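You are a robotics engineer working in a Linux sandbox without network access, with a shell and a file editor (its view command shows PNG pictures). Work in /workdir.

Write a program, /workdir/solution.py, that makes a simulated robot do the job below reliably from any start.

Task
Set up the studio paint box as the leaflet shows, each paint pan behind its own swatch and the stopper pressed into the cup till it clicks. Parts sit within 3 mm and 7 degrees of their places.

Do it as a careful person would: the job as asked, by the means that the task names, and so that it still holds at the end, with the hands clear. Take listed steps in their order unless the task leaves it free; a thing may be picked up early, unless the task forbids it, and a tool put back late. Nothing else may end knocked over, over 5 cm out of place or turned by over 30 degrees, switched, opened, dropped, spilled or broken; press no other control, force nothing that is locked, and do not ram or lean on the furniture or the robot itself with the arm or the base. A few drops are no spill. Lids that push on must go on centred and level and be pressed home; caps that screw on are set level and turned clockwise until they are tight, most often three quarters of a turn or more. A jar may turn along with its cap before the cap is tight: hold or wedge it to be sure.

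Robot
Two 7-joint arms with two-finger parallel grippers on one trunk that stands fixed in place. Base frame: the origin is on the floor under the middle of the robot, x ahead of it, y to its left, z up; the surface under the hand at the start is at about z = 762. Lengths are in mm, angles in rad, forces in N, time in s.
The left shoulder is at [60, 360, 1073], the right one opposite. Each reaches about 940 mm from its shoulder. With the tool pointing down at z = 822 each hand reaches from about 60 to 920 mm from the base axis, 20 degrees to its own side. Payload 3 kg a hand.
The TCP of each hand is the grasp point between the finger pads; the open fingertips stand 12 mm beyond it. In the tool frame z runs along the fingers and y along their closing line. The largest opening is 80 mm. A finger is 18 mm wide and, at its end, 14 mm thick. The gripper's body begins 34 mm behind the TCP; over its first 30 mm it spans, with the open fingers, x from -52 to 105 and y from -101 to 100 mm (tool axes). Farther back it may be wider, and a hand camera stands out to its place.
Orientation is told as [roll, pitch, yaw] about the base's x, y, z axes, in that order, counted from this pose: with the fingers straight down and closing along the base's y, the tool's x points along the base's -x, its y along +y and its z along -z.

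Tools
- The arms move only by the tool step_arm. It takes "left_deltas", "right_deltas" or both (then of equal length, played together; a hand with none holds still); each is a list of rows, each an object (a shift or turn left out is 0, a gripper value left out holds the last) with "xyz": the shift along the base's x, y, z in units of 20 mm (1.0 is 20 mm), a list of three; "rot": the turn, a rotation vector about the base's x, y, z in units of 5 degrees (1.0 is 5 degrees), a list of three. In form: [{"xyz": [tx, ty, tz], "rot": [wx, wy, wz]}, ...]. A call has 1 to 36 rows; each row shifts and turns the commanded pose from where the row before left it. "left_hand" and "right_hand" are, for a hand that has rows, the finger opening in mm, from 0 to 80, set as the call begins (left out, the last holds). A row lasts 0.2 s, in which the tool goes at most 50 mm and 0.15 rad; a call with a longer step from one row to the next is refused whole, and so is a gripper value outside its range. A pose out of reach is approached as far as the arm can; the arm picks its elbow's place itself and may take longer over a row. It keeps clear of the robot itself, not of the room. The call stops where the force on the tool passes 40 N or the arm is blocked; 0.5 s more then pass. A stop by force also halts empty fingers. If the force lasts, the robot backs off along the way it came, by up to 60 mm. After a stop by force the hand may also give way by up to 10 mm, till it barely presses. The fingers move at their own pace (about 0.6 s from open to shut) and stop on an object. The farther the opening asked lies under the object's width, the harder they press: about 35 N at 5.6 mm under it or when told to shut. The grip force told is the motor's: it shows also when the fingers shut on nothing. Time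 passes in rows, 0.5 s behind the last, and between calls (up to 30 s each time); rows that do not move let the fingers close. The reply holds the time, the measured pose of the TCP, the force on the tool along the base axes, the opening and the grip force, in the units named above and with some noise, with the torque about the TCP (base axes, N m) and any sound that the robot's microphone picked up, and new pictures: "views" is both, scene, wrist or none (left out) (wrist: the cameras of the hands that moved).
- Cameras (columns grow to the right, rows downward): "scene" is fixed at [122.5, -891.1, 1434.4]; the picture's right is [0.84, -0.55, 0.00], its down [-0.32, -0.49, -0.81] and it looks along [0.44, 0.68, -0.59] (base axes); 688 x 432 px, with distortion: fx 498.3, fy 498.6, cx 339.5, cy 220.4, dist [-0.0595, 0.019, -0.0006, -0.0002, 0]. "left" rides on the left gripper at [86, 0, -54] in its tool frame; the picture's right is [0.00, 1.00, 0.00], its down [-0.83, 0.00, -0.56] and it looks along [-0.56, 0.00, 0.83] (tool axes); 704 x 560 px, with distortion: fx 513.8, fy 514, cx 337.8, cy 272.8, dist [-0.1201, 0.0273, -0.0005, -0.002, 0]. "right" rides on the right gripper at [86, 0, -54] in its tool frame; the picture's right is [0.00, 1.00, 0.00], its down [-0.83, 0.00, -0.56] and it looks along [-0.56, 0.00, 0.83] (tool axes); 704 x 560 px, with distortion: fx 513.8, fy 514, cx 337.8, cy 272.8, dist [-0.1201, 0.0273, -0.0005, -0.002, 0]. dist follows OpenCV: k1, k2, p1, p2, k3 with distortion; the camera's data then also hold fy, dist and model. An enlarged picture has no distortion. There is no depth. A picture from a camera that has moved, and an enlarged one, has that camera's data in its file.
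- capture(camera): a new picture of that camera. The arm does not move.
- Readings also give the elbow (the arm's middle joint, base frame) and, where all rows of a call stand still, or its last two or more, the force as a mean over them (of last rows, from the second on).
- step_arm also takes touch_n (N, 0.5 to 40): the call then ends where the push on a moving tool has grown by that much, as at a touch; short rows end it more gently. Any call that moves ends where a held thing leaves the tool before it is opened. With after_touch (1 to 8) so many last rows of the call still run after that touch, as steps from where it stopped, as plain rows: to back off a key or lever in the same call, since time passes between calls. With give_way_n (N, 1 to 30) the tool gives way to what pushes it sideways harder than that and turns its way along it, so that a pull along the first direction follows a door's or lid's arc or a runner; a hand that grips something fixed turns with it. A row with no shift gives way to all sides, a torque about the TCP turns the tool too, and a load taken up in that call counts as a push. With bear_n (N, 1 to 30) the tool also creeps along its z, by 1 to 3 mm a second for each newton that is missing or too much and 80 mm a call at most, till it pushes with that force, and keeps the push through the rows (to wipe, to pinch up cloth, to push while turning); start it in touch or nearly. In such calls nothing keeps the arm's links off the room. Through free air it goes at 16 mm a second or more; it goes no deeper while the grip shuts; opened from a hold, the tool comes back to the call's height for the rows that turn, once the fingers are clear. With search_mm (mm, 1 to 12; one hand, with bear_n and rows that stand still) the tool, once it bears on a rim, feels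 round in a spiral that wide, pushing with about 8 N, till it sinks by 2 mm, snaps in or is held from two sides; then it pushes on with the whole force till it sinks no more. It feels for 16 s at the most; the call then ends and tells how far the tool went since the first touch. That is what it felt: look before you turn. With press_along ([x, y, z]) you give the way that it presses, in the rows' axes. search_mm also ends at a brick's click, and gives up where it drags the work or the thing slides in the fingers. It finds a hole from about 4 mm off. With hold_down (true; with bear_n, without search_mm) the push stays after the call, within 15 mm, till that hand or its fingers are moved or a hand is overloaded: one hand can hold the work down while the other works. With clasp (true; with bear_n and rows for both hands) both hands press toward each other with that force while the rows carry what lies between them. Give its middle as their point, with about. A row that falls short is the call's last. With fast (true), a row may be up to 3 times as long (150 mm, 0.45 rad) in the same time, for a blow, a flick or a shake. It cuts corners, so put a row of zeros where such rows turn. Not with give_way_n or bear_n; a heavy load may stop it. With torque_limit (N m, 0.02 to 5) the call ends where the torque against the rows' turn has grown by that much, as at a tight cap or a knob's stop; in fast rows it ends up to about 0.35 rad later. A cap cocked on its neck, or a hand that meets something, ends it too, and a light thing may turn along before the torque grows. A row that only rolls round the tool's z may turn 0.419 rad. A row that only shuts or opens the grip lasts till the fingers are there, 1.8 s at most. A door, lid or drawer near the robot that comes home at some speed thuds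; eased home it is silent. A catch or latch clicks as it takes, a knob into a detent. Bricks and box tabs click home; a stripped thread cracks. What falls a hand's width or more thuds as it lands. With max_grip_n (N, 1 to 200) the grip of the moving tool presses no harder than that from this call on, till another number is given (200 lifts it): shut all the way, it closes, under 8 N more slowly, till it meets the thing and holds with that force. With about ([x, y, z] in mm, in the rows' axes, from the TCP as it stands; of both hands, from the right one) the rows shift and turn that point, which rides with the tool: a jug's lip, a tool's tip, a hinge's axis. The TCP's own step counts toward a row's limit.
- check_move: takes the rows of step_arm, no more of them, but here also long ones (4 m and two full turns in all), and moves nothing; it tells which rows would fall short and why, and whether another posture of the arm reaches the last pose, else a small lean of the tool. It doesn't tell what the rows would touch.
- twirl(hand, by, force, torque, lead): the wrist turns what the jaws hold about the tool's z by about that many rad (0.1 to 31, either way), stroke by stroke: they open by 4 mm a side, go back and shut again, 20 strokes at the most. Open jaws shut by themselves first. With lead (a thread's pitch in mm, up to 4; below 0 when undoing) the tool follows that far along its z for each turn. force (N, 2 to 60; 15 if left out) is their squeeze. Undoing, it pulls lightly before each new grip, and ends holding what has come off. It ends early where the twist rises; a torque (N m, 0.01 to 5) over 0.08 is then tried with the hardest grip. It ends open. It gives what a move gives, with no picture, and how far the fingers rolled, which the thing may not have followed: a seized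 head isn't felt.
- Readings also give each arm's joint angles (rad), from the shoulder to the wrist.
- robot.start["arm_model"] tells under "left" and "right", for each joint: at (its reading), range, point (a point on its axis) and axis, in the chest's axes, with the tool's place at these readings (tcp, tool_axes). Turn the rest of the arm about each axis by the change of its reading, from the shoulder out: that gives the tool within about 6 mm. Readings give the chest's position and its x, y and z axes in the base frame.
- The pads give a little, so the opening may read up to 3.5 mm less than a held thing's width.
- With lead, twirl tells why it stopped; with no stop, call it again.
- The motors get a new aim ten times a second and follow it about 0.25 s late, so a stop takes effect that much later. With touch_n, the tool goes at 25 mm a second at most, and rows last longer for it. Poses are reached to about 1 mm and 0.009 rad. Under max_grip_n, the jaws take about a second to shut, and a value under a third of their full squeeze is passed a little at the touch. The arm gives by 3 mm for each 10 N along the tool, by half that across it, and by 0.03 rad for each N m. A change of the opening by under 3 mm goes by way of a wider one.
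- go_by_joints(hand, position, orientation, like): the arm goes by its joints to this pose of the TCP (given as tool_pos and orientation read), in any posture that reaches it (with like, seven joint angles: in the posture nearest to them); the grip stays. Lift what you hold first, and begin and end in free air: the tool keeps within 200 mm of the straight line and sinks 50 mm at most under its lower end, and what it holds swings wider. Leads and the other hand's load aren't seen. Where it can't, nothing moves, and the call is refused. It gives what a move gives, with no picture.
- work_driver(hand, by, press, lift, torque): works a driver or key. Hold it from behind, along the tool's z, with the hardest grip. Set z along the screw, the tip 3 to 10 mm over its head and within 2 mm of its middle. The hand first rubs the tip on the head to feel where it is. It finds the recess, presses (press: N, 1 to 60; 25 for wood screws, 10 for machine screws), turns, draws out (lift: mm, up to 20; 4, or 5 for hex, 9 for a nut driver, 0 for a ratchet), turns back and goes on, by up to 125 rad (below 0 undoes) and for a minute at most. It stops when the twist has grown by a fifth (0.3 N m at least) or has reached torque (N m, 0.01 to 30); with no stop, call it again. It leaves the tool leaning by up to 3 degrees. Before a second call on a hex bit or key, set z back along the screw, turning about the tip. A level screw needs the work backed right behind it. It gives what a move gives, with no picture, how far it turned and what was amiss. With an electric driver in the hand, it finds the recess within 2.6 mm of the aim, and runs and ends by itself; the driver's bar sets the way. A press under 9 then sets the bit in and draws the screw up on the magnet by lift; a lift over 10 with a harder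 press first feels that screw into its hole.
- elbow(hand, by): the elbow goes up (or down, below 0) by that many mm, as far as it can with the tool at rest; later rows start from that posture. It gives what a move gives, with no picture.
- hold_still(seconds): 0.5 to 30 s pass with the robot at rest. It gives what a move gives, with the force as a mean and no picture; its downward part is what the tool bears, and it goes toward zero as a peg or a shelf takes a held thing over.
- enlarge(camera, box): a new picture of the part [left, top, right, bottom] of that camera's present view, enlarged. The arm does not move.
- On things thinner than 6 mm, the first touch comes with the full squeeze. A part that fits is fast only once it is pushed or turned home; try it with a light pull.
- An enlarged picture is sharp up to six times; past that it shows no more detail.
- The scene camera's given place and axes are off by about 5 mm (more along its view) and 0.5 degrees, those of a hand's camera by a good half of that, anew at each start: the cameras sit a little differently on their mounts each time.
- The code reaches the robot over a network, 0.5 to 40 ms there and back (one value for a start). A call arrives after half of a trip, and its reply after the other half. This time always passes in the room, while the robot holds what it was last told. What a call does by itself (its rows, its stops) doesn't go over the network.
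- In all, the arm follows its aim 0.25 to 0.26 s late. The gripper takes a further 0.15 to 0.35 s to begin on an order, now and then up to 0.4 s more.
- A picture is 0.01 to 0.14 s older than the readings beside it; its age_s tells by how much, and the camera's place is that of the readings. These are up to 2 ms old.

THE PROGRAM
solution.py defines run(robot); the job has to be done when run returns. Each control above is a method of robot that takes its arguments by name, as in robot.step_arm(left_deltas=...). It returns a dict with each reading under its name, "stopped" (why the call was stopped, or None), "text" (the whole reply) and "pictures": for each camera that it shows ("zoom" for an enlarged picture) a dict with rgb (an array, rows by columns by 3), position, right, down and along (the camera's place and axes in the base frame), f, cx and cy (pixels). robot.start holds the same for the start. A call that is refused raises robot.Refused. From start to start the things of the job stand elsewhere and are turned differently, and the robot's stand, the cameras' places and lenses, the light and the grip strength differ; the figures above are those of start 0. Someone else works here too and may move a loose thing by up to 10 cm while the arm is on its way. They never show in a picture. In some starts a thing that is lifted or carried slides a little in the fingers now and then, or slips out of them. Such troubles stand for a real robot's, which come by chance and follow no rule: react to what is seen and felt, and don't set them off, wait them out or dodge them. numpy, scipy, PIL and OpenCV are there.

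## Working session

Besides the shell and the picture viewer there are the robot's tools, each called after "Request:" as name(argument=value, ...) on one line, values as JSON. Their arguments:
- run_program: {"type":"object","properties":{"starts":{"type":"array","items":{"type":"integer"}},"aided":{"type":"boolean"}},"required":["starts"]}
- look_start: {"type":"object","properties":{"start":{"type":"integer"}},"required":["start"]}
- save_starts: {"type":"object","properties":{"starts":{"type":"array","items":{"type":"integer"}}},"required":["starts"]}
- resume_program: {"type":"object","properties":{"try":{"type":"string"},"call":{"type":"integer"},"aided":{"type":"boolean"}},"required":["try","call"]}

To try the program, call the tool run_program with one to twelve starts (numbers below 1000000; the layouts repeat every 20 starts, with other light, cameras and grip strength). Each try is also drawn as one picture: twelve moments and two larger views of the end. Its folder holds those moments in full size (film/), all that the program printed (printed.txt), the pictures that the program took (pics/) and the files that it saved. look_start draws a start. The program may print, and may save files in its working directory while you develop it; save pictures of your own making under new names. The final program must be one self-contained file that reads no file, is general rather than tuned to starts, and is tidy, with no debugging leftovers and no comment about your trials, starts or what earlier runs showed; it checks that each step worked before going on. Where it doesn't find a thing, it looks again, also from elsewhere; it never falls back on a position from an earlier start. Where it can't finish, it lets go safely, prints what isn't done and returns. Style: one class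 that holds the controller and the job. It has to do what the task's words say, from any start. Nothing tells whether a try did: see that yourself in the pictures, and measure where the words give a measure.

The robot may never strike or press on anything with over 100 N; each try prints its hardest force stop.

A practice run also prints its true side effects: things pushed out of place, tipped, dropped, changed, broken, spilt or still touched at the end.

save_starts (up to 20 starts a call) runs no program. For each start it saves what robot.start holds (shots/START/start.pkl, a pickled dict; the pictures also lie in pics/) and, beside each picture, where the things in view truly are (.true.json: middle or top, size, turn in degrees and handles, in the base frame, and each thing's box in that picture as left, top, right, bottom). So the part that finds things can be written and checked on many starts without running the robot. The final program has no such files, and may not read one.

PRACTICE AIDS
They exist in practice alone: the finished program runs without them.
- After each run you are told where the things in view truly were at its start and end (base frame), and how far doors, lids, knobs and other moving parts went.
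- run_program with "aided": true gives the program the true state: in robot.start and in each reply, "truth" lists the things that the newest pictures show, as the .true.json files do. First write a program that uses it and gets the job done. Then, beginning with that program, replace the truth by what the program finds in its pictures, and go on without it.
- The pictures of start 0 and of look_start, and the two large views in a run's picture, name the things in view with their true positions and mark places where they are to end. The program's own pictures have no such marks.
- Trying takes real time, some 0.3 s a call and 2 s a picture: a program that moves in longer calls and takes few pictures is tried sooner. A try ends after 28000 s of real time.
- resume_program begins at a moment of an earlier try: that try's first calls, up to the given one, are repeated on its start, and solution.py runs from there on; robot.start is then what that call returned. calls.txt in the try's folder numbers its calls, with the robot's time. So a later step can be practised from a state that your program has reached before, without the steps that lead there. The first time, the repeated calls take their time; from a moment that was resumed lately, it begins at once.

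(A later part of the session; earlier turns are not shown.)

```bash
cd /workdir; cat src/vis.py; cat dev/ed.py; cat dev/build.sh
```

```text
# ---------------------------------------------------------------- vision
# A view is a picture with its camera. An edge's contrast is 1 where it gets whiter outward,
# -1 where it gets darker outward and 0 where above all the hue changes.

GRAIN = 2.0             # spacing of the lattice on which a tumbled part is looked for


def camera_of(shot):
    eye = pose(shot["position"])
    eye[:3, :3] = Rotation.from_matrix(np.transpose([shot["right"], shot["down"], shot["along"]])).as_matrix()
    return Record(rgb=cv2.GaussianBlur(shot["rgb"].astype(np.float32), (0, 0), 0.7), eye=eye,
                  focal=np.array([shot["f"], shot.get("fy", shot["f"])]), centre=np.array([shot["cx"], shot["cy"]]),
                  dist=np.array(shot.get("dist", np.zeros(5)), float))


def project(view, points, eye=None):
    """Pixel places of points of the base frame."""
    q = apply(inv(view.eye if eye is None else eye), points)
    depth = np.maximum(q[..., 2], 1.0)
    x, y = (q[..., 0] / depth).clip(-1.5, 1.5), (q[..., 1] / depth).clip(-1.5, 1.5)
    k1, k2, p1, p2, k3 = view.dist
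    r = x * x + y * y
    gain = 1 + r * (k1 + r * (k2 + r * k3))
    return np.stack([x * gain + 2 * p1 * x * y + p2 * (r + 2 * x * x),
                     y * gain + 2 * p2 * x * y + p1 * (r + 2 * y * y)], -1) * view.focal + view.centre


def sample(image, uv):
    values = cv2.remap(image, uv.reshape(-1, *uv.shape[-2:]).astype(np.float32, copy=False), None, cv2.INTER_LINEAR,
                       borderMode=cv2.BORDER_REPLICATE)
    return values.reshape(uv.shape[:-1] + image.shape[2:])


def in_sight(view, uv):
    return ((uv > 5) & (uv < np.array(view.rgb.shape[1::-1]) - 6)).all(-1)


def visible(view, points, others=()):
    return in_sight(view, project(view, points)) & ~hidden(points, view.eye[:3, 3], view.fingers + list(others), 0.3)


def colours_at(view, points):
    return sample(view.rgb, project(view, points))


def colour_at(view, points):
    return np.median(colours_at(view, points), 0)


def colour_gap(a, b, brightness=0.3):
    """How unlike colours are in hue and, with some weight, in brightness."""
    a, b = a + 4, b + 4
    top_a, top_b = a.max(-1, keepdims=True), b.max(-1, keepdims=True)
    return np.hypot(norm(a / top_a - b / top_b, axis=-1), brightness * np.log(top_a / top_b)[..., 0])


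def shows_seam(view, T, points, along):
    """Whether a thin dark line runs along a good part of some level loop."""
    offsets = np.arange(-1, 1.01, 0.05)[:, None] * np.cross(along, (0, 0, 1))[:, None]
    profile = colours_at(view, apply(T, points[:, None] + offsets)).mean(2)
    dip = (np.minimum(profile[:, :-12], profile[:, 12:]) - profile[:, 6:-6]).max(1)
    return np.mean(dip > 0.015 * profile.mean(1)) > 0.2


def level_grid(centre, span, grain):
    ticks = np.arange(-span, span, grain)
    return np.dstack([*np.meshgrid(ticks, ticks), np.zeros((len(ticks),) * 2)]) + centre


def responses(view, grid, outlines):
    """For each flat outline, how well the picture's edges run along it round each point of a level grid."""
    uv, grain = project(view, grid), grid[0, 1, 0] - grid[0, 0, 0]
    blur = 0.4 * grain * view.focal[0] / norm(grid.mean((0, 1)) - view.eye[:3, 3])
    plan = sample(cv2.GaussianBlur(view.rgb, (0, 0), blur), uv)
    slope = (cv2.Sobel(plan, -1, 1, 0) + 1j * cv2.Sobel(plan, -1, 0, 1)) / 8
    field = (slope ** 2).mean(2) / ((abs(slope) ** 2).mean(2) + 2.0 ** 2) * in_sight(view, uv)
    size = fft.next_fast_len(len(grid))
    spectrum = fft.fft2(gaussian_filter(field, 0.6).astype(np.complex64), (size, size))
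    for points, along in outlines:
        cells = np.rint(points[:, :2] / grain).astype(int) % size
        kernel = np.zeros_like(spectrum)
        np.add.at(kernel, tuple(cells.T[::-1]), np.exp(2j * np.arctan2(-along[:, 0], along[:, 1])) / len(cells))
        yield fft.ifft2(spectrum * fft.fft2(kernel).conj()).real[:len(grid), :len(grid)].copy()


def on_level(points, eye, z):
    """Where the lines of sight through some points meet a level."""
    return eye + (points - eye) * (z - eye[2]) / (points - eye)[..., 2:]


def sightings(shape, view, level, count):
    """Upright poses, standing at the given level, at which the top of a shape matches the picture best."""
    eye, ray = view.eye[:3, 3], view.eye[:3, 2]
    centre = on_level(eye + ray, eye, level + shape.outline[0][0, 2])
    grid = level_grid(centre, 0.85 * norm(centre - eye), shape.grain)
    outlines = [[apply(pose(yaw=yaw), column) for column in shape.outline[:2]] for yaw in shape.yaws]
    best, best_yaw = np.zeros((2, *grid.shape[:2]))
    for yaw, score in zip(shape.yaws, responses(view, grid, outlines)):
        best_yaw[score > best], best = yaw, np.maximum(best, score)
    j, i = np.nonzero((best == cv2.dilate(best, np.ones((9, 9)))) & (best > 0.2))
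    return [Record(pose=pose((*grid[j[k], i[k], :2], level), best_yaw[j[k], i[k]]), score=best[j[k], i[k]])
            for k in np.argsort(-best[j, i])[:count]]


def tumbled_sightings(shape, views, lattice, bonus, count):
    """Poses, any way up and with their middle on a lattice, at which a shape matches some pictures best."""
    centre = lattice.mean((0, 1, 2))
    poses = [pose(centre, yaw) @ attitude @ inv(pose(shape.middle))
             for attitude, yaw in product(shape.attitudes, range(0, 360, 15))]

    def outline(T, view):
        points, along, _, _ = own_edges(shape, T, view)
        here, ahead = (on_level(apply(T, points + by * along), view.eye[:3, 3], centre[2]) for by in (0, 0.1))
        return here - centre, ahead - here

    def scores(view):
        cast = on_level(lattice, view.eye[:3, 3], centre[2])
        grid = level_grid(centre, abs(cast - centre).max() + 35, GRAIN)
        cells = ((cast - grid[0, 0])[..., :2] / GRAIN).astype(np.float32)
        return (sample(score, cells) for score in responses(view, grid, (outline(T, view) for T in poses)))

    found = []
    for T, *each in zip(poses, *map(scores, views)):
        merit = sum(each) / len(each) + bonus
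        found.append((merit.max(), pose(lattice.reshape(-1, 3)[merit.argmax()] - centre) @ T))
    return [T for _, T in sorted(found, key=lambda pair: -pair[0])[:count]]


def brightest_outline(shape, view, places, yaws):
    """Of some poses, the one at which a shape's marks have white within and dark without."""
    points, along, _ = (column[::10] for column in shape.marks)
    outward = np.cross(along, shape.solids[0].planes[heights(points, shape.solids[0]).min(0).argmax(), :3])
    white = cv2.GaussianBlur(view.rgb.min(2), (0, 0), 1.5)
    best = []
    for yaw in yaws:
        inner, outer = (project(view, places[:, None] + apply(pose(yaw=yaw), points + side * outward))
                        for side in (-3, 3))
        score = (np.tanh((sample(white, inner) - sample(white, outer)) / 25) * in_sight(view, outer)).mean(1)
        best.append((score.max(), yaw, score.argmax()))
    _, yaw, k = max(best)
    return pose(places[k], yaw)


def own_edges(shape, T, view):
    """The edge points that a shape turns to the eye, in its own frame, their directions, contrasts and share."""
    edges = [shape.marks] if shape.marks else []
    for s in shape.solids if shape.silhouette is not None else []:
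        q = apply(inv(view.eye) @ T, s.points)
        outermost = cv2.convexHull((q[:, :2] / q[:, 2:]).astype(np.float32), None, True, False)[:, 0]
        edges.append(marks((s.points[outermost], shape.silhouette)))
    points, along, contrast = (np.concatenate(column) for column in zip(*edges))
    keep = ~hidden(points, apply(inv(T), view.eye[:3, 3]), shape.solids, -0.25)
    return points[keep], along[keep], contrast[keep], keep.mean()


def model_edges(shape, T, view, others):
    """Those of a shape's own edges that nothing else hides."""
    points, along, contrast, share = own_edges(shape, T, view)
    keep = visible(view, apply(T, points), others)
    return points[keep], along[keep], contrast[keep], share * keep.mean()


def find_edges(shape, T, view, others, reach):
    """For each visible edge point of a shape, the picture's best edge within reach mm of it."""
    points, along, contrast, share = model_edges(shape, T, view, others)
    if len(points) < 30:
        return None
    uv = project(view, apply(T, points))
    tangent = project(view, apply(T, points + 0.1 * along)) - uv
    tangent /= norm(tangent, axis=1, keepdims=True) + 1e-9
    normal = np.c_[-tangent[:, 1], tangent[:, 0]]
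    scale = view.focal[0] / np.median(apply(inv(view.eye) @ T, points)[:, 2])
    span = max(reach * scale, 1.5)
    s = np.arange(-np.ceil(span) - 2, np.ceil(span) + 2.1, 0.5)
    line = uv[:, None] + s[:, None] * normal[:, None]
    profile = np.mean([sample(view.rgb, line + k * tangent[:, None]) for k in (-1.5, 0, 1.5)], 0)
    slope, s = profile[:, 4:] - profile[:, :-4], s[2:-2]
    white = profile.min(2)
    strength = np.where(contrast[:, None] == 0, np.hypot(3 * slope.std(2), 0.4 * slope.mean(2)),
                        contrast[:, None] * (white[:, 4:] - white[:, :-4]))
    peak = (strength[:, 1:-1] >= strength[:, :-2]) & (strength[:, 1:-1] > strength[:, 2:])
    merit = np.sqrt(strength[:, 1:-1].clip(0)) * peak * np.exp(-0.5 * (s[1:-1] / span) ** 2)
    row, k = np.arange(len(uv)), merit.argmax(1) + 1
    before, top, after = (strength[row, k + i] for i in (-1, 0, 1))
    offset = s[k] + (0.25 * (before - after) / np.minimum(before - 2 * top + after, -1e-6)).clip(-0.5, 0.5)
    weight = (merit.max(1) > 0) * ((top - 2.0) / 8.0).clip(0, 1)
    return Record(points=points, uv=uv + offset[:, None] * normal, normal=normal, weight=weight,
                  view=view, scale=scale, share=share)


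def misfit(edges, T, eye=None):
    """How far, in mm, the shape's edge points lie from the edges found for them."""
    return ((project(edges.view, apply(T, edges.points), eye) - edges.uv) * edges.normal).sum(1) / edges.scale


def solve(residual, weight, spread, soft, x):
    """Robust least squares; each unknown is expected within its spread of 0."""
    spread = np.asarray(spread, float)
    r = residual(x)
    J = np.array([(residual(x + step) - r) * 1e3 for step in np.diag(spread) * 1e-3]).T
    y = np.zeros(len(x))
    for _ in range(6):
        w = weight / (1 + ((r + J @ y) / soft) ** 2) / 0.5 ** 2
        y = np.linalg.solve(J.T @ (J * w[:, None]) + np.eye(len(x)), -J.T @ (w * r) - x / spread)
    return x + y * spread


def refine(shape, guess, views, others=(), reaches=(4, 2.5, 1.5, 1, 0.7, 0.6), freedom=1.0):
    """Fit a shape to the edges in some pictures: its pose, the share of its edges in sight, and of those that agree."""
    x, spread = np.zeros(6), np.multiply(shape.spread, freedom)
    for reach in reaches:
        found = list(filter(None, (find_edges(shape, guess @ nudge(x), view, others, reach) for view in views)))
        if not found:
            return Record(pose=guess, share=0.0, score=0.0)
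        x = solve(lambda x: np.concatenate([misfit(edges, guess @ nudge(x)) for edges in found]),
                  np.concatenate([edges.weight for edges in found]), spread, reach / 3, x)
    T = guess @ nudge(x)
    agree = [(edges.weight > 0.1) & (abs(misfit(edges, T)) < max(0.35, 1.2 / edges.scale)) for edges in found]
    return Record(pose=T, share=sum(edges.share for edges in found) / len(views), score=np.concatenate(agree).mean())
V='/workdir/src/vis.py';S='/workdir/src/shapes.py';J='/workdir/src/job.py';G='/workdir/src/geo.py';D='/workdir/dev/dbg.py'
def sub(f,a,b):
    s=open(f).read(); assert s.count(a)==1,(f,s.count(a),a); open(f,'w').write(s.replace(a,b))
def between(f,a,b,new):
    s=open(f).read(); assert s.count(a)==1,(f,s.count(a),a); i=s.index(a); j=s.index(b,i+len(a)) if b else len(s); open(f,'w').write(s[:i]+new+s[j:])
#!/bin/bash
cd /workdir; cat src/geo.py src/vis.py src/shapes.py src/job.py > solution.py
if [ "$1" != final ]; then cat dev/dbg.py >> solution.py; echo "STOP = '$1'" >> solution.py; [ -n "$2" ] && cat $2 >> solution.py; fi
python3 -c "import solution"
```

```bash
cd /workdir; sed -n 1,420p src/job.py
```

```text
# ---------------------------------------------------------------- the job

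REACH = 706             # longest stretch from shoulder to wrist that is planned with
LOOK_BACK = 50          # how far the hand stands back from a grip to look at the part
CARRY = 28              # height of a carried part over the box
YIELD = 0.3             # how far the arm gives for each newton
HOVER = 14              # height of a part over its seat while it is measured in the fingers
LOOKOUTS = [(-270, 45), (300, 45), (0, -130), (-260, -120), (290, -120), (-270, 150), (330, 150),
            (0, 40), (-420, 20), (450, 20)]     # places round the box at which parts are looked for
SPOTS = list(product(range(-200, 201, 50), (-140, -190)))       # places in front of the box to set a part down


class Mishap(Exception):
    """A step did not go as planned."""


class PaintBoxJob:
    def __init__(self, robot):
        self.robot = robot
        self.parts = parts_in_order()
        *self.pans, _, self.cup, self.stopper, _ = self.parts
        self.box = self.leaflet = None
        self.table = 762.0
        self.load = None        # the part in the fingers
        self.sounds = ""
        self.reply = robot.start
        self.arms = [self.describe_arm("right", -1), self.describe_arm("left", 1)]

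    def run(self):
        try:
            self.get_ready()
            for _ in range(3):
                for part in self.parts:
                    if not part.home:
                        self.bring_home(part)
                if self.inspect():
                    break
        except (Mishap, self.robot.Refused) as trouble:
            print("Cannot go on:", trouble)
        self.stand_back()
        undone = [part.name for part in self.parts if not part.home]
        print("Not done: " + ", ".join(undone) if undone else "The paint box is set up.")

    # ------------------------------------------------------------ readings and motion

    def describe_arm(self, name, side):
        start = self.robot.start
        shot = start["pictures"][name]
        shoulder = np.add(start["chest position"], start["arm_model"][name]["point"][1])
        return Record(name=name, side=side, shoulder=shoulder, lens=camera_of(shot), parked=False, white=None,
                      seen_from=self.reading(name), tints={part.name: part.tint for part in self.parts},
                      bias=shot["position"] - (self.reading(name) @ MOUNT)[:3, 3], drift=np.zeros(6), fix=pose())

    def reading(self, name):
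        roll, pitch, yaw = np.degrees(self.reply[name + "_orientation"])
        return pose(self.reply[name + "_tool_pos"], yaw, pitch, roll) @ DOWN

    @property
    def tool(self):
        """The working hand's pose, as its camera's place tells it."""
        return advanced(self.reading(self.arm.name), self.arm.drift)

    @property
    def opening(self):
        return self.reply[self.arm.name + "_gripper_width"]

    def step(self, rows, opening=None, **options):
        """Play rows with the working hand and keep track of its load. Tells whether the call was stopped."""
        options[self.arm.name + "_deltas"] = rows
        if opening is not None:
            options[self.arm.name + "_hand"] = float(opening)
        self.reply = self.robot.step_arm(**options)
        self.sounds += self.reply.get("heard") or ""
        part = self.load
        if part:
            before, part.pose = part.pose, self.tool @ part.hold
            if self.opening < part.width - 5:       # a slip is felt late, so the part lies some way back
                back = gap(part.pose, before)[:3]
                self.load, part.pose = None, pose(back * 65 / max(norm(back), 130)) @ part.pose
                self.lose(part, "slipped out of the fingers")
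        return self.reply["stopped"] is not None

    def set_fingers(self, opening):
        self.step([{"xyz": [0, 0, 0]}] * 3, opening)

    def bearing(self, arm, point):
        return np.degrees(np.arctan2(point[1] - arm.shoulder[1], point[0] - arm.shoulder[0]))

    def coordinates(self, arm, tool):
        """A tool pose as place, lean and yaw, and how far that yaw is from the middle of the wrist's range."""
        upright = tool @ DOWN
        lean = np.cross((0, 0, 1), upright[:3, 2])
        lean *= np.radians(angle((0, 0, 1), upright[:3, 2])) / max(norm(lean), 1e-9)
        middle = self.bearing(arm, tool[:3, 3]) - 45 * arm.side
        twist = (heading(nudge(np.r_[0, 0, 0, -lean]) @ upright) - middle + 180) % 360 - 180
        return np.r_[tool[:3, 3], lean, middle + twist], twist

    def strain(self, arm, tool):
        """How awkward a pose is for an arm; infinite where it is out of reach."""
        coordinates, twist = self.coordinates(arm, tool)
        axis = tool[:3, 2]
        flange = tool[:3, 3] - 207 * axis - arm.shoulder
        outward = flange - (flange @ axis) * axis
        stretch = norm(flange - 88 * outward / norm(outward))
        lean = norm(coordinates[3:6])
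        if not 280 < stretch < REACH or abs(twist) > min(140, 175 - 110 * lean) or tool[0, 3] < 300:
            return np.inf
        return 2 * (stretch / REACH) ** 6 + 2 * (twist / 140) ** 2 + 6 * lean

    def path(self, way, stride):
        """Poses from the present one along some waypoints, at most a stride apart."""
        stops = [self.coordinates(self.arm, tool)[0] for tool in [self.tool, *way]]
        poses = []
        for a, b in zip(stops, stops[1:]):
            turn = norm(b[3:6] - a[3:6]) + np.radians(abs(b[6] - a[6]))
            for c in np.linspace(a, b, int(max(norm(b[:3] - a[:3]) / stride, turn / 0.14)) + 2)[1:]:
                poses.append(advanced(pose(c[:3], c[6]) @ DOWN, np.r_[0, 0, 0, c[3:6]]))
        return poses

    def move(self, *way, stride=40, rest=1, opening=None, **options):
        """Go along waypoints. Tells whether something stopped the hand."""
        poses = [self.tool] + self.path(way, stride)
        steps = [gap(a, b) for a, b in zip(poses, poses[1:])] + [np.zeros(6)] * rest
        rows = [{"xyz": (s[:3] / 20).tolist(), "rot": (np.degrees(s[3:]) / 5).tolist()} for s in steps]
        return any(self.step(rows[k:k + 36], opening, **options) for k in range(0, len(rows), 36))

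    def feel(self, goal, stride=1.5):
        """Go slowly to a pose, or until something is touched."""
        return self.move(goal, stride=stride, rest=0, touch_n=7)

    def settle(self, goal, within):
        """Come exactly to a pose nearby."""
        for _ in range(5):
            error = gap(self.tool, goal)
            if norm(error[:2]) < within and abs(error[2]) < 2 * within and norm(error[3:]) < 0.012:
                return
            if self.feel(goal, 5):
                break
        if distance(self.tool, goal) > 3:
            raise Mishap("the hand does not come to its place")

    def hand_solids(self, opening):
        return PALM + fingers(round(opening))

    def known_parts(self, *but):
        """Solids of the parts whose places are known."""
        return [s for part in self.parts if part.pose is not None and all(part is not other for other in but)
                for s in moved(part.shape.solids, part.pose)]

    def surroundings(self, *but):
        return self.known_parts(*but) + ([] if self.box is None else moved(BOX.solids, self.box))

    def obstacles(self, floor, *but):
        """The surroundings, the leaflet with room to spare and all that lies under a floor."""
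        solids = self.surroundings(*but) + [block((0, 1300), (-1000, 800), (floor - 100, floor))]
        if self.leaflet is not None:
            for shift in ((-3, -3, 0), (3, -3, 0)):
                solids += moved(LEAFLET.solids, self.leaflet @ pose(shift))
        return solids

    def travel(self, goal, opening=None):
        """Go to a pose in free air: straight if that is clear, else higher up or nearer the robot."""
        if opening is None and norm(gap(self.tool, goal) / (4, 4, 4, 0.03, 0.03, 0.03)) < 1:
            return
        body = self.hand_solids(max(self.opening, opening or 0))
        if self.load:
            body = body + moved(self.load.shape.solids, self.load.hold)
        around = self.obstacles(self.table + 25, self.load)
        ends = (self.tool, goal)
        top = max(end[2, 3] for end in ends)
        ways = [[goal]]
        for back, rise in sorted(product((0, 40, 80, 140), (0, 15, 40, 80, 140)), key=sum):
            a, b = (raised(end, top + rise - end[2, 3]) for end in ends)
            ways.append([a, *[pose((-back, 0, 0)) @ end for end in (a, b) if back], b, goal])
        for way in ways:
            poses = [tool for tool in self.path(way, 12) if min(distance(tool, end) for end in ends) > 6]
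            if all(apart(moved(body, tool), around, 2) for tool in poses):
                if self.move(*way, stride=30 if self.load else 45, rest=2, opening=opening):
                    raise Mishap("the hand was stopped on its way")
                return
        raise Mishap("there is no clear way")

    def contorted(self):
        """Whether the working arm's elbow has wandered far round, which costs it reach."""
        return abs(self.reply[self.arm.name + "_joint angles"][2]) > 1.0

    def park(self):
        """Stand aside, in a posture like the one at the start."""
        name, place = self.arm.name, [400, 500 * self.arm.side, 1000]
        self.travel(pose(place) @ DOWN)
        if self.contorted() and not self.load:
            try:
                self.reply = self.robot.go_by_joints(hand=name, position=place, orientation=[0, 0, 0],
                                                     like=list(self.robot.start[name + "_joint angles"]))
            except self.robot.Refused as refusal:
                print("The arm keeps its posture:", refusal)
        self.arm.parked = True

    def use(self, arm):
        """Work with one arm, the other standing aside."""
        for other in self.arms:
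            if other is not arm and not other.parked:
                self.arm = other
                self.park()
        self.arm = arm
        if self.contorted() and not self.load:
            self.park()
        arm.parked = False

    # ------------------------------------------------------------ looking

    def picture(self, of=None):
        """A view from the working hand, enlarged on some points if they are given."""
        arm = self.arm
        if of is None:
            shot = self.robot.capture(camera=arm.name)["pictures"][arm.name]
        else:
            size = np.array(arm.lens.rgb.shape[1::-1])
            uv = project(arm.lens, of, self.tool @ MOUNT @ arm.fix).clip(0, size)
            half = size * np.clip((np.ptp(uv, axis=0) / size).max() * 0.75, 0.1, 0.5)
            middle = ((uv.min(0) + uv.max(0)) / 2).clip(half, size - half)
            window = np.r_[middle - half, middle + half].astype(int).tolist()
            shot = self.robot.enlarge(camera=arm.name, box=window)["pictures"]["zoom"]
        view = camera_of(shot)
        view.mounted = pose(-arm.bias) @ view.eye
        view.eye = view.mounted @ arm.fix
        arm.drift = gap(self.reading(arm.name), view.mounted @ inv(MOUNT))
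        arm.seen_from = self.tool
        view.fingers = moved(fingers(round(self.opening)), self.tool)
        return view

    def viewpoint(self, arm, target, depth, turn, lean, roll=0):
        """The tool pose whose camera faces a target, its line of sight leaning from the vertical."""
        yaw = self.bearing(arm, target) - turn * arm.side
        eye = pose(yaw=yaw, pitch=CAMERA_TILT - lean) @ DOWN @ MOUNT @ pose(yaw=roll)
        eye[:3, 3] = target - depth * eye[:3, 2]
        return eye @ inv(MOUNT)

    def can_stand(self, arm, tool, around):
        return self.strain(arm, tool) < np.inf and apart(moved(self.hand_solids(80), tool), around, 15)

    def nearest_arms(self, target):
        return sorted(self.arms, key=lambda arm: norm(target - arm.shoulder) - 60 * (arm is self.arm))

    def aim(self, target, depth, turn=0, leans=(15, 25, 35, 45), arms=None):
        """Point a camera at a target. Tells whether one can be."""
        around = self.obstacles(self.table + 50)
        for arm, lean in product(arms or self.nearest_arms(target), leans):
            tool = self.viewpoint(arm, target, depth, turn, lean)
            if self.can_stand(arm, tool, around):
                self.use(arm)
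                self.travel(tool, None if self.load else 80)
                return True
        return False

    def see_box(self, view):
        """Measure the box by its labels. Tells whether the picture shows it."""
        others = self.known_parts()
        fits = [] if self.box is None else [refine(BOX, self.box, [view], others)]
        if not fits or fits[0].score < 0.7:
            guesses = sightings(BOX, view, self.table + BOX_HEIGHT, 3)
            fits = [fit for fit in (refine(BOX, guess.pose, [view], others) for guess in guesses) if fit.share > 0.4]
        fit = max(fits, key=lambda fit: fit.score, default=None)
        if fit is None or fit.score < 0.6:
            return False
        self.put_box(fit.pose)
        return True

    def put_box(self, T):
        if self.box is not None:
            for part in self.parts:
                if part.home:
                    part.pose = T @ inv(self.box) @ part.pose
        self.box = T

    def find_box(self, arms=None):
        places = [(x, y, self.table) for y in (-200, 50, -450) for x in (630, 450, 800)]
        for target in places if self.box is None else [self.box[:3, 3], *places]:
            if self.aim(np.array(target), 430, leans=(30, 40), arms=arms) and self.see_box(self.picture()):
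                return
        raise Mishap("the box is not to be seen")

    def find_leaflet(self):
        places = np.array(list(product(range(-200, 201, 5), range(90, 300, 4), [0.0])))
        for u, depth in ((70, 480), (0, 520), (140, 440), (-70, 520)):
            target = apply(self.box, (u, 150, 40))
            turn = self.bearing(self.arm, target) * self.arm.side
            if self.aim(target, depth, turn, (55, 65), [self.arm]):
                view = self.picture()
                ground = apply(pose((*self.box[:2, 3], self.table), -90), places + (u, 0, 0))
                guess = brightest_outline(LEAFLET, view, ground, range(-102, -77, 2))
                fit = refine(LEAFLET, guess, [view], self.surroundings(), (6, 4, 2, 1.5))
                if fit.score > 0.5:
                    self.leaflet = fit.pose
                    return
        raise Mishap("the leaflet is not to be seen")

    def varied_views(self, arm, targets, settings, count):
        """Tool poses that look at some targets from directions that differ as much as an arm allows."""
        around = self.obstacles(self.table + 70)
        tools = [self.viewpoint(arm, target, *setting) for target, setting in product(targets, settings)]
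        tools = [tool for tool in tools if tilt(tool @ DOWN) < 30 and self.can_stand(arm, tool, around)]
        chosen = tools[:1]
        while len(chosen) < min(count, len(tools)):
            chosen.append(max(tools, key=lambda tool: min(
                norm(gap(tool, other) / (350, 350, 350, 1, 1, 1)) for other in chosen)))
        return sorted(chosen, key=lambda tool: -arm.side * self.coordinates(arm, tool)[1])

    def survey(self, target, depth, of=None):
        """Pictures of a target from three sides, enlarged on some points if they are given."""
        settings = list(product([depth], (30, 0, 60, -30, 90, -55, 115), (35, 45, 22)))
        for arm in self.nearest_arms(target):
            tools = self.varied_views(arm, [target], settings, 3)
            if len(tools) == 3:
                self.use(arm)
                views = []
                for tool in tools:
                    self.travel(tool, 80)
                    views.append(self.picture(of))
                return views
        return []

    def calibrate(self):
        """Find how the working hand's camera sits on its mount, and what it takes for white."""
        settings = list(product((180, 270), (0, -50, 45, 90), (20, 38, 55), (0, -35, 35)))
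        for _ in range(3):
            views, edges = [], []
            for tool in self.varied_views(self.arm, apply(self.box, [(-85, -45, 0), (0, -45, 0)]), settings, 7):
                self.travel(tool, 80)
                view = self.picture()
                if self.see_box(view):
                    views.append(view)
                    edges.append(find_edges(BOX, self.box, view, (), 0.7))
            if len(views) >= 4:
                def residual(x):
                    return np.concatenate([misfit(found, self.box @ nudge(x[:6]), found.view.mounted @ nudge(x[6:]))
                                           for found in edges])
                weight, x = np.concatenate([found.weight for found in edges]), np.zeros(12)
                for soft in (3, 1, 0.5):
                    x = solve(residual, weight, (10, 10, 10, 0.1, 0.1, 0.1, 3, 3, 3, 0.006, 0.006, 0.006), soft, x)
                if np.percentile(abs(residual(x))[weight > 0.5], 90) < 0.7:
                    self.arm.fix = nudge(x[6:])
                    self.put_box(self.box @ nudge(x[:6]))
                    if self.read_swatches(views):
                        return
            self.find_box([self.arm])
        raise Mishap("the camera cannot be calibrated")

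    def read_swatches(self, views):
        """Give each pan the tint of its swatch, taken against the paper on both sides. Tells whether all show."""
        whites = []
        for view in views:
            view.eye = view.mounted @ self.arm.fix
        for pan, (u, v) in zip(self.pans, SWATCHES):
            swatch = apply(self.box, circle(3, 0.4, (u, v)))
            paper = apply(self.box, [(u + side, v + along, 0.4) for side in (-14.2, 14.2) for along in (-6, -4, -2)])
            colours = [(colour_at(view, swatch), colour_at(view, paper)) for view in views
                       if visible(view, np.vstack([swatch, paper])).all()]
            if not colours:
                return False
            self.arm.tints[pan.name] = np.median([colour / white for colour, white in colours], 0)
            whites += [white for _, white in colours]
        self.arm.white = np.median(whites, 0)
        return True

    def unlikeness(self, part, colours, brightness=0.3):
        return colour_gap(colours, self.arm.white * self.arm.tints[part.name], brightness)

    def name_by_colour(self, shape, T, view, others):
        """The part of some shape whose colour shows at a pose, if any. Paint is taken against the pan's white rim."""
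        if shape is PAN or shape is WHITE_PAN:
            paint, rim = apply(T, PAN_PAINT), apply(T, PAN_RIM)
            shown = visible(view, paint, others) & visible(view, rim, others)
            colours = self.arm.white * colours_at(view, paint) / np.maximum(colours_at(view, rim), 1)
            gaps = [(self.unlikeness(pan, np.median(colours[shown], 0), 0.6), pan) for pan in self.pans if shown.any()]
        else:
            face = apply(T, shape.face)
            shown = visible(view, face, others)
            gaps = [(self.unlikeness(part, colours_at(view, face))[shown].mean(), part)
                    for part in self.parts if part.shape is shape and shown.any()]
        unlike, part = min(gaps, key=lambda pair: pair[0], default=(np.inf, None))
        return part if unlike < 0.5 and part.shape is shape else None

    def recognise(self, shape, guess, others):
        """Look closely for a shape near a pose. Gives the fit, with the part that is there, if any."""
        view = self.picture(apply(guess, corners(shape.solids)))
        upright = refine(shape, guess, [view], others, freedom=UPRIGHT)
        free = refine(shape, upright.pose, [view], others)
        fit = free if free.score > upright.score + 0.03 else upright
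        fit.part = self.name_by_colour(shape, fit.pose, view, others) if fit.score > 0.6 and fit.share > 0.25 else None
        fit.view = view
        return fit

    def over_box(self, points, margin=0):
        return (abs(apply(inv(self.box), points)[..., :2]) < np.add(BOX_HALF, margin)).all(-1)

    def rests(self, shape, T):
        """Whether a pose is at a height at which a part can lie: on the table, a tray, the box or a pan."""
        middle = apply(T, corners(shape.solids)).mean(0)
        least = BOX_HEIGHT - POCKET_DEPTH if self.over_box(middle, -15) else 0
        most = BOX_HEIGHT + 16 if self.over_box(middle, 25) else 30
        return least - 5 < lowest(shape.solids, T) - self.table < most

    def off_colour(self, part, T, view, others):
        """How far the colours within a part's outline are from those that it would show at some pose."""
        inner = apply(T, part.shape.tumbled.inner)
        colours = colours_at(view, inner)
        gaps = self.unlikeness(part, colours)
        if part.shape is PAN:
            painted = hidden(inner, view.eye[:3, 3], moved(PAINT_LAYER, T), 0)
            gaps = np.where(painted, gaps, colour_gap(colours, self.arm.white))
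        elif part.shape is WHITE_PAN and angle(T[:3, 2], view.eye[:3, 3] - T[:3, 3]) < 80:
            gaps += -0.15 if shows_seam(view, T, *PAN_SEAM) else 0.15
        return gaps[visible(view, inner, others)]

    def likelihood(self, part, views, lattice):
        """How well each point of a lattice does for a part's middle, by the room and by the colours there."""
```

```bash
cd /workdir; sed -n 420,830p src/job.py
```

```text
        """How well each point of a lattice does for a part's middle, by the room and by the colours there."""
        floor = self.table + 5 + (BOX_HEIGHT - POCKET_DEPTH) * self.over_box(lattice)
        taken = [heights(lattice, s).max(-1) < 4 for s in self.known_parts(part)
                 if norm(s.points.mean(0) - lattice.mean((0, 1, 2))) < 150]
        colours = np.array([colours_at(view, lattice) for view in views])
        unlike = self.unlikeness(part, colours)
        if part.shape is PAN:
            unlike = np.minimum(unlike, colour_gap(colours, self.arm.white))
        return -uniform_filter(unlike.clip(0, 0.6).mean(0), (1, 5, 5)) - np.any([lattice[..., 2] < floor, *taken], 0)

    def fit_tumbled(self, part, views, centre, span, rise, guesses=()):
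        """The best fit, round some point, of a part that may lie any way up; None if there is no good one."""
        shape, others = part.shape.tumbled, self.surroundings(part)
        lattice = np.array([level_grid(centre + (0, 0, z), span, GRAIN) for z in np.arange(-rise, rise + 1, GRAIN)])
        bonus = self.likelihood(part, views, lattice)
        if bonus.max() > -0.3:
            guesses = [*guesses, *tumbled_sightings(shape, views, lattice, bonus, 24)]
        fits = [refine(shape, guess, views, others, (2.5, 1.5, 1, 0.7, 0.6)) for guess in guesses]
        fits = [fit for fit in fits if fit.share > 0.25 and self.rests(shape, fit.pose)]
        for fit in fits:
            fit.merit = fit.score - np.concatenate(
                [[0.5], *[self.off_colour(part, fit.pose, view, others) for view in views]]).mean()
        return max((fit for fit in fits if fit.merit > 0.35), key=lambda fit: fit.merit, default=None)

    def measure_tumbled(self, part, guess):
        """Look closely, from three sides, at a part that may lie any way up. Tells whether it is there."""
        middle = apply(guess, part.shape.tumbled.middle)
        views = self.survey(middle, 220, apply(guess, corners(part.shape.solids)))
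        fit = views and self.fit_tumbled(part, views, middle, 8, 8, [guess])
        if fit:
            part.pose = fit.pose
        return bool(fit)

    def measure(self, part, guess):
        """Look closely at where a part should stand. Tells whether it is there."""
        fit = self.recognise(part.shape, guess, self.surroundings(part))
        if fit.part is part:
            part.pose = fit.pose
        return fit.part is part

    def measure_in_fingers(self, part):
        """See how the part sits in the fingers, for it may have slid."""
        view = self.picture(apply(part.pose, corners(part.shape.solids)))
        others = self.surroundings(part)
        fits = [refine(part.shape, part.pose, [view], others, (1.5, 1, 0.7, 0.6))]
        for x, z, pitch in product((0, -5, 5), (0, 4), (0, -12, 12)):
            if fits[-1].score > 0.9:
                break
            slid = pose((x, 0, 8 + z), pitch=pitch) @ pose((0, 0, -8))
            fits.append(refine(part.shape, self.tool @ slid @ part.hold, [view], others))
        fit = max(fits, key=lambda fit: fit.score)
        if fit.score < 0.45:
            raise Mishap(f"the {part.name} does not sit in the fingers as it should")
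        part.hold, part.pose = inv(self.tool) @ fit.pose, fit.pose

    def vacant(self, T):
        return all(part.pose is None or distance(part.pose, T) > 15 for part in self.parts)

    def leads(self, shape, view, on_box):
        """Poses in a wide view at which a loose part of some shape may lie, by its outline and its colour."""
        parts, leads = [part for part in self.parts if part.shape is shape and not part.home], []
        level = self.table + (BOX_HEIGHT + 3 if on_box else 12) - lowest(shape.solids, pose())
        for guess in sightings(shape, view, level, 24) if parts else []:
            colours = colours_at(view, np.array([apply(guess.pose @ slide, shape.face) for slide in shape.slides]))
            unlike = np.min([self.unlikeness(part, colours).mean(-1) + 0.1 * (part.pose is not None)
                             for part in parts], 0)
            leads.append(Record(shape=shape, pose=guess.pose @ shape.slides[unlike.argmin()],
                                merit=guess.score - unlike.min()))
        return [lead for lead in leads
                if lead.merit > 0.42 and self.over_box(lead.pose[:3, 3], 10 if on_box else -10) == on_box]

    def convinces(self, fit):
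        """Whether a fit is good enough to take a part as found."""
        part = fit.part
        if part is None or part.home or has_fallen(part.shape, fit.pose) or not self.rests(part.shape, fit.pose):
            return False
        if fit.share < 0.45 or fit.score < (0.75 if part.pose is None else 0.85):
            return False
        if part.shape is WHITE_PAN:     # only the seam round its paint tells it from a pan that lies upside down
            return shows_seam(fit.view, fit.pose, *PAN_SEAM)
        if part.shape is BRUSH:         # the other brushes on the desk have longer handles
            butt = apply(fit.pose, [(-84, 0, 0), (-94, 0, 0)])
            return visible(fit.view, butt).all() and colour_gap(*colours_at(fit.view, butt)) > 0.2
        return True

    def scan(self, view):
        """Find, in a wide view, the upright loose parts that lie where none is known to."""
        lost = [part.shape for part in self.parts if part.pose is None and part.last_seen is not None]
        leads = [lead for shape in SHAPES for lead in self.leads(shape, view, False)]
        leads += [lead for shape in lost for lead in self.leads(shape, view, True)]
        settled, misses = [], 0
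        for lead in sorted(leads, key=lambda lead: -lead.merit):
            if misses < 4 and self.vacant(lead.pose) and any(part.pose is None for part in self.parts):
                fit = self.recognise(lead.shape, lead.pose, self.surroundings())
                if self.convinces(fit) and fit.part.name not in settled:
                    fit.part.pose = fit.pose
                    settled.append(fit.part.name)
                else:
                    misses += 1

    def search(self, parts, targets, turns=(0, 50)):
        """Look at place after place until the given parts are found standing."""
        for turn, target in product(turns, targets):
            if any(part.pose is None for part in parts) and self.aim(target, 330, turn):
                self.scan(self.picture())

    def rummage(self, part, target):
        """Look round a place, square by square, for a part that has fallen over."""
        views, fits = self.survey(target, 280), []
        for shift in product((0, -80, 80), repeat=2) if views else []:
            fits += filter(None, [self.fit_tumbled(part, views, target + (*shift, 0), 42, 22)])
            if fits and fits[-1].merit > 0.7:
                break
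        any(self.measure_tumbled(part, fit.pose) for fit in sorted(fits, key=lambda fit: -fit.merit)[:2])

    def lookouts(self):
        return apply(self.box, [(u, v, -15) for u, v in LOOKOUTS])

    def find_again(self, part):
        """Look for a missing part round where it was last seen, and then everywhere."""
        for shift in () if part.last_seen is None else ((0, 0), (0, 170), (0, -170), (-150, 0), (150, 0)):
            target = np.r_[part.last_seen[:2] + shift, self.box[2, 3] + 4]
            self.search([part], [target], (0, 70))
            if part.pose is None and part.shape.tumbled:
                self.rummage(part, target)
        self.search([part], self.lookouts())

    def forget(self, part):
        part.last_seen, part.pose, part.home = part.pose[:3, 3], None, False

    def lose(self, part, how):
        self.forget(part)
        raise Mishap(f"the {part.name} {how}")

    # ------------------------------------------------------------ planning

    def holds(self, part, T, floor, ways, ignoring=()):
        """For some pairs of arm and grip, the easiest clear way to have the fingers round a part that lies at T."""
        around, found = self.obstacles(floor, part, *ignoring), []
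        turns = np.array(part.shape.turns)
        for arm, grip in ways:
            tools = T @ turns @ grip.pose
            above = (tools[:, 2, :3] @ corners(self.hand_solids(grip.width)).T).min(1) + tools[:, 2, 3] > floor
            strains = {k: self.strain(arm, tools[k]) + 3 * sum(alike(tools[k], tool) for tool in part.tried)
                       for k in np.flatnonzero(above & (tools[:, 2, 2] < -0.6))}
            for cost, k, play in sorted((strain + (6 - play) / 2, k, play)
                                        for k, strain in strains.items() if strain < np.inf for play in (6, 4, 2.5)):
                opening = min(grip.width + 2 * play, 80)
                if all(apart(moved(self.hand_solids(opening), backed(tools[k], by)), around, 0.7)
                       for by in (0, 15, 30, LOOK_BACK)):
                    found.append(Record(arm=arm, grip=grip, turn=turns[k], tool=tools[k], opening=opening,
                                        cost=cost + grip.cost))
                    break
        return sorted(found, key=lambda hold: hold.cost)

    def carry(self, part, holds, T, floor):
        """The easiest way, if any, to have the part at T with the same arm and grip as one of some holds."""
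        ends = self.holds(part, T, floor, [(hold.arm, hold.grip) for hold in holds])
        return min((Record(pick=hold, put=end, cost=hold.cost + end.cost, spot=None)
                    for hold in holds for end in ends if end.arm is hold.arm and end.grip is hold.grip),
                   key=lambda carry: carry.cost, default=None)

    def free_spots(self, part, lean):
        """Poses on the table with room round them, the part leaning by some angle; those on its way come first."""
        around, seat = self.surroundings(part), self.box @ part.seat
        places = sorted((pose(apply(self.box, (u, v, -BOX_HEIGHT))) for u, v in SPOTS),
                        key=lambda place: distance(place, part.pose) + distance(place, seat))
        attitudes = [pose(**{axis: side * lean}) for axis in ("roll", "pitch") for side in (-1, 1)] if lean else STAY
        for place, yaw, attitude in product(places, (0, 60, -60), attitudes):
            spot = place @ pose(yaw=heading(seat) + yaw) @ attitude
            spot = raised(spot, self.table - lowest(part.shape.solids, spot))
            if apart(moved(part.shape.solids, spot), around, 20):
                yield spot

    def relay(self, part, picks, puts=None):
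        """How to set a part down on a free spot: upright and in reach of some puts, or else nearer upright."""
        present = 15 * round(tilt(part.pose) / 15) if part.shape.tumbled else 0
        for lean in range(max(present - 90, 0), present + 1, 15):
            plans = []
            for spot in self.free_spots(part, lean):
                plan = self.carry(part, picks, spot, self.table - 1)
                onward = self.carry(part, puts, spot, self.table - 1) if plan and puts and not lean else plan
                if onward:
                    plan.spot = spot
                    plan.cost += onward.cost + distance(spot, part.pose) / 200
                    plans.append(plan)
                if len(plans) == 10:
                    break
            if plans:
                return min(plans, key=lambda plan: plan.cost)
        return None

    def plan(self, part, aside=False, ignoring=()):
        """How to move a part: to its seat if one grip does it, else to a spot where it is gripped anew."""
        shape, lying = part.shape, part.pose
        if tilt(lying) < 3:
            lying = pose(lying[:3, 3], heading(lying))
        floor = min(lowest(shape.solids, lying), self.table + 10) - 1
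        seat = raised(self.box @ part.seat, 3 if shape is BRUSH else 0.5)
        puts = self.holds(part, seat, self.table, product(self.arms, shape.grips))[:4]
        for grips in ([shape.grips] if tilt(lying) < 30 else []) + [shape.grips + shape.spare_grips]:
            picks = self.holds(part, lying, floor, product(self.arms, grips), ignoring)
            plans = [None if aside else self.carry(part, picks, seat, self.table)]
            if picks and puts and (plans[0] is None or plans[0].cost > 12):
                plans.append(self.relay(part, picks, None if aside else puts))
            if any(plans):
                return min(filter(None, plans), key=lambda plan: plan.cost)
        return None

    # ------------------------------------------------------------ handling

    def approach(self, pick):
        self.use(pick.arm)
        self.travel(backed(pick.tool, LOOK_BACK), 80 if self.opening < 70 else None)

    def grasp(self, part, aside):
        """Plan a part's move, look at it closely and take it. Gives the plan."""
        plan = self.plan(part, aside)
        if plan and not has_fallen(part.shape, part.pose):      # a fallen one has just been seen from three sides
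            self.approach(plan.pick)
            if not self.measure(part, part.pose):
                self.lose(part, "is not where it was")
            plan = self.plan(part, aside)
        if plan is None:
            return None
        pick = plan.pick
        part.tried.append(pick.tool)
        self.approach(pick)
        if distance(self.tool, backed(pick.tool, LOOK_BACK)) > 10:
            raise Mishap(f"the arm does not reach the {part.name}")
        if distance(self.tool, self.arm.seen_from) > 30:
            self.picture()                      # for the hand's exact pose
        top = apply(inv(pick.tool) @ part.pose, corners(part.shape.solids))[:, 2].min()
        over = backed(pick.tool, FINGERTIP - top + 6)
        self.move(backed(pick.tool, LOOK_BACK - 10), over, stride=20, opening=pick.opening)
        self.settle(over, 0.8)
        touched = self.feel(pick.tool, 2)
        if distance(self.tool, pick.tool) > 3.5:
            self.lose(part, "cannot be reached round")
        push = max(self.reply[self.arm.name + "_contact_force"][2], 0)
        if touched or push > 1.5:
            self.move(raised(self.tool, 1 + YIELD * push), rest=0)
        self.set_fingers(0)
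        if not -4 < self.opening - pick.grip.width < 2:
            self.set_fingers(pick.opening)
            self.lose(part, "is not between the fingers")
        part.hold, part.width, part.home, self.load = inv(pick.grip.pose), self.opening, False, part
        part.tried.clear()
        part.pose = self.tool @ part.hold
        return plan

    def aloft(self, part, T, least=0):
        """The tool pose that holds the part at carrying height over T."""
        return raised(T, max(self.box[2, 3] + CARRY - lowest(part.shape.solids, T), least)) @ inv(part.hold)

    def lift(self, part):
        if self.move(raised(self.tool, 10), self.aloft(part, part.pose, 20), stride=10, rest=0):
            raise Mishap(f"the {part.name} does not come up")

    def check_box(self, part, turn):
        """With the part on its way, measure the box from over the labels nearest its seat."""
        tool = self.aloft(part, self.box @ part.seat @ turn, 20)
        u, v, _ = apply(inv(self.box), tool[:3, 3])
        shift = self.box[:3, :3] @ (np.clip(u, -116, 25) - u, np.clip(v, -46, 0) - v, 0)
        self.travel(pose(shift) @ tool)
        if not self.see_box(self.picture()):
            self.find_box([self.arm])

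    def lower(self, part, T):
        """Bring the part over T and down by touch. Gives how far over T it has stopped."""
        def tool(height):
            return raised(T @ inv(part.hold), height)

        self.travel(self.aloft(part, T, HOVER + 6))
        self.feel(tool(HOVER), 5)
        self.measure_in_fingers(part)
        self.settle(tool(POCKET_DEPTH + 3), 0.5)
        self.feel(tool(-3))
        return part.pose[2, 3] - T[2, 3]

    def press(self):
        """Push the stopper home. Tells whether it has clicked."""
        for force in (15, 30):
            self.step([{"xyz": [0, 0, 0]}] * (force // 2), bear_n=force)
            if "snap" in self.sounds or "click" in self.sounds:
                return True
        return False

    def let_go(self, opening):
        self.load = None
        self.set_fingers(opening)
        self.move(backed(self.tool, 20), backed(self.tool, LOOK_BACK), stride=10, rest=2)

    def sits_right(self, part):
        """Whether a part, as last measured, is in its seat."""
        seat = self.box @ part.seat
        askew = min(max(angle((seat @ turn)[:3, k], part.pose[:3, k]) for k in part.shape.axes)
                    for turn in part.shape.turns)
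        off = gap(seat, part.pose)
        return norm(off[:2]) < 2.2 and abs(off[2]) < 3 and askew < 5

    def set_down(self, part, plan):
        """Put the part on a spot. One that is let go leaning falls onto its next side and has to be found again."""
        spot = plan.spot @ plan.put.turn
        self.travel(self.aloft(part, spot, 20))
        self.feel(raised(spot @ inv(part.hold), 10), 5)
        self.feel(raised(spot @ inv(part.hold), -6))
        self.let_go(min(plan.put.opening, part.width + 9))
        if tilt(plan.spot) > 1 or not self.measure(part, part.pose):
            self.forget(part)

    def seat(self, part, plan):
        """Put the part in its seat and see that it sits right."""
        self.sounds = ""
        for _ in range(3):
            self.check_box(part, plan.put.turn)
            if self.lower(part, self.box @ part.seat @ plan.put.turn) < (7 if part.shape is STOPPER else 4):
                break
            self.lift(part)
        else:
            raise Mishap(f"the {part.name} does not go into its seat")
        fast = part.shape is not STOPPER or self.press()
        self.let_go(min(plan.put.opening, part.width + 9))
        if not self.measure(part, part.pose):
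            self.lose(part, "is not where it was let go")
        part.home = fast and self.sits_right(part)

    def transfer(self, part, aside=False):
        """Move a part once. Tells whether there was a way to."""
        plan = self.grasp(part, aside)
        if plan:
            self.lift(part)
            (self.seat if plan.spot is None else self.set_down)(part, plan)
        return plan is not None

    def clear_round(self, part):
        """Move aside a loose neighbour that keeps the hand from a part. Tells whether there was one."""
        loose = [other for other in self.parts if other is not part and other.pose is not None and not other.home]
        loose = sorted(loose, key=lambda other: distance(other.pose, part.pose))[:3]
        return any(self.plan(part, ignoring=group) and any(self.transfer(other, aside=True) for other in group)
                   for group in [[other] for other in loose] + [loose])

    def make_safe(self):
        """Set down what the hand holds and draw the hand back."""
        part = self.load
        if part:
            self.lift(part)
            held = Record(arm=self.arm, grip=Record(pose=inv(part.hold), width=part.width, cost=0), cost=0)
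            plan = self.relay(part, [held])
            if plan:
                self.set_down(part, plan)
            else:
                self.feel(raised(self.tool, self.table - 3 - lowest(part.shape.solids, part.pose)), 2)
                self.let_go(min(part.width + 9, 80))
                self.forget(part)
        room = lowest(self.hand_solids(self.opening), self.tool) - self.table
        if room < 75:
            self.move(raised(self.tool, 75 - room), stride=15)

    def bring_home(self, part):
        for _ in range(12):
            try:
                self.make_safe()
                if part.pose is None:
                    self.find_again(part)
                if part.pose is None:
                    break
                if not (self.transfer(part) or self.clear_round(part)):
                    self.lose(part, "cannot be gripped where it lies")
            except Mishap as trouble:
                print("Trying again:", trouble)
            if part.home:
                return
        raise Mishap(f"the {part.name} cannot be put in its place")

    # ------------------------------------------------------------ before and after

    def get_ready(self):
        self.find_box([self.arms[0]])
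        self.table = self.box[2, 3] - BOX_HEIGHT
        self.find_leaflet()
        for arm in self.arms:
            self.use(arm)
            self.calibrate()
            self.table = self.box[2, 3] - BOX_HEIGHT
        self.search(self.parts, self.lookouts())

    def inspect(self):
        """Look at every part once more; the cup is told by the stopper in it. Tells whether all are in their seats."""
        if not (self.aim(apply(self.box, (0, 20, 0)), 320) and self.see_box(self.picture())):
            self.find_box()
        for part in self.parts[::-1]:
            if part is self.cup and self.stopper.home:
                continue
            if not self.measure(part, self.box @ part.seat):
                self.forget(part)
            part.home = part.pose is not None and self.sits_right(part)
        return all(part.home for part in self.parts)

    def stand_back(self):
        for action in (self.make_safe, self.park):
            try:
                action()
            except (Mishap, self.robot.Refused) as trouble:
                print("While standing back:", trouble)


def run(robot):
    PaintBoxJob(robot).run()
```

```bash
cd /workdir/dev; sed -i '2s/^sub(G,/sub(S,/' e44.py; python e44.py && cat t34.py && cat t32.py t30.py && time python t34.py
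```

```text
from t32 import *
j,p=case('10.106',380,'white pan'); p.pose=metas('10.106')[380]['best'][0][6]; show(j,p)
for r,n in (('10.118',515),('10.119',457)):
    j,p=case(r,n,'brush'); p.pose=metas(r)[n]['log'][0][2]; show(j,p)
j,p=case('9.15',689,'cup'); p.pose=metas('9.15')[689]['best'][0][3]; show(j,p)
for r,ns,c in (('10.103',(473,475,477),(651.5,-287.9)),('10.110',(550,552,554),(720.3,-335.1))):
    views=[getview(r,n) for n in ns]; j,p=case(r,ns[0],'stopper')
    t=time.time(); f=j.fit_tumbled(p,views,np.r_[c,j.box[2,3]+10],42,28)
    print(f and (Pz(f.pose),f.score,f.merit,f.share),Pz(j.box@p.seat),time.time()-t)
from t30 import *
def case(r,n,name):
    j=job2(r,n); p=[p for p in j.parts if p.name==name][0]; return j,p
def why(j,p):
    shape=p.shape; lying=p.pose; floor=min(lowest(shape.solids,lying),j.table+10)-1
    seat=raised(j.box@p.seat,3 if shape is BRUSH else .5)
    puts=j.holds(p,seat,j.table,product(j.arms,shape.grips)); picks=j.holds(p,lying,floor,product(j.arms,shape.grips+shape.spare_grips))
    print(p.name,Pz(lying),'puts',len(puts),'picks',len(picks),[(h.arm.name,h.grip.width,Pz(h.tool@DOWN)) for h in picks[:3]],'box',Pz(j.box),'leaflet',Pz(j.leaflet))
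    return picks,puts
def nxt(r,n): return min(k for k in metas(r) if k>n)
if __name__=='__main__':
    j,p=case('10.106',380,'white pan'); p.pose=metas('10.106')[380]['best'][0][6]; why(j,p)
    for r,n in (('10.118',515),('10.119',457)):
        j,p=case(r,n,'brush'); p.pose=metas(r)[n]['log'][0][2]; why(j,p)
    j,p=case('9.15',689,'cup'); p.pose=metas('9.15')[689]['best'][0][3]; why(j,p); show(j,p)
from t22 import *
def job2(r,n):
    m=metas(r)[n]; j=jobat(r,n); j.leaflet=m['leaflet']; j.table=m['table']; j.arm.tints=m['tints']; return j
if __name__=='__main__':
    for r,ns,name,true in (('9.6',(347,358,367),'green pan',(506,-169,794)),('9.14',(145,154,171),'red pan',(728,-36,770)),('9.14',(420,440),'green pan',(669,-117,790))):
        views=[getview(r,n) for n in ns]; j=job2(r,ns[0]); p=[p for p in j.parts if p.name==name][0]; p.pose=None
        print([v.eye[:3,3] for v in views])
        t=time.time(); f=j.fit_tumbled(p,views,np.r_[true[0]+15,true[1]-20,j.box[2,3]+4],42,22)
        print(name,f and (Pz(f.pose),f.score,f.merit,apply(f.pose,p.shape.tumbled.middle)-true),time.time()-t)
white pan (549.3 -146.7 804.6 y2.8 t87.8) right w17 open 29/29 cost 43.4 pick (552.0 -154.4 820.4 y3.4 t8.3) put (422.7 -239.6 788.5 y7.4 t33.2) RELAY (426.8 -239.8 771.1 y-0.2 t60.0) 4.7s
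brush (766.2 -119.9 766.5 y-91.3 t0.0) None 0.5s
brush (701.3 -26.1 790.2 y-99.6 t0.0) right w9 open 21/21 cost 11.9 pick (708.9 19.3 799.9 y80.4 t0.0) put (718.2 -50.4 812.9 y89.0 t1.2)  3.8s
cup (545.1 -343.5 781.1 y-90.3 t90.0) right w38 open 50/50 cost 39.6 pick (526.1 -343.5 796.8 y89.7 t0.6) put (408.3 -323.2 800.6 y57.9 t30.0) RELAY (415.6 -327.7 777.5 y-32.1 t60.0) 4.0s
None (652.8 -286.6 807.4 y-89.9 t1.1) 6.9766271114349365
None (719.3 -334.3 807.7 y-93.7 t0.1) 6.896679639816284
real	0m28.070s
user	0m27.724s
sys	0m0.504s
```

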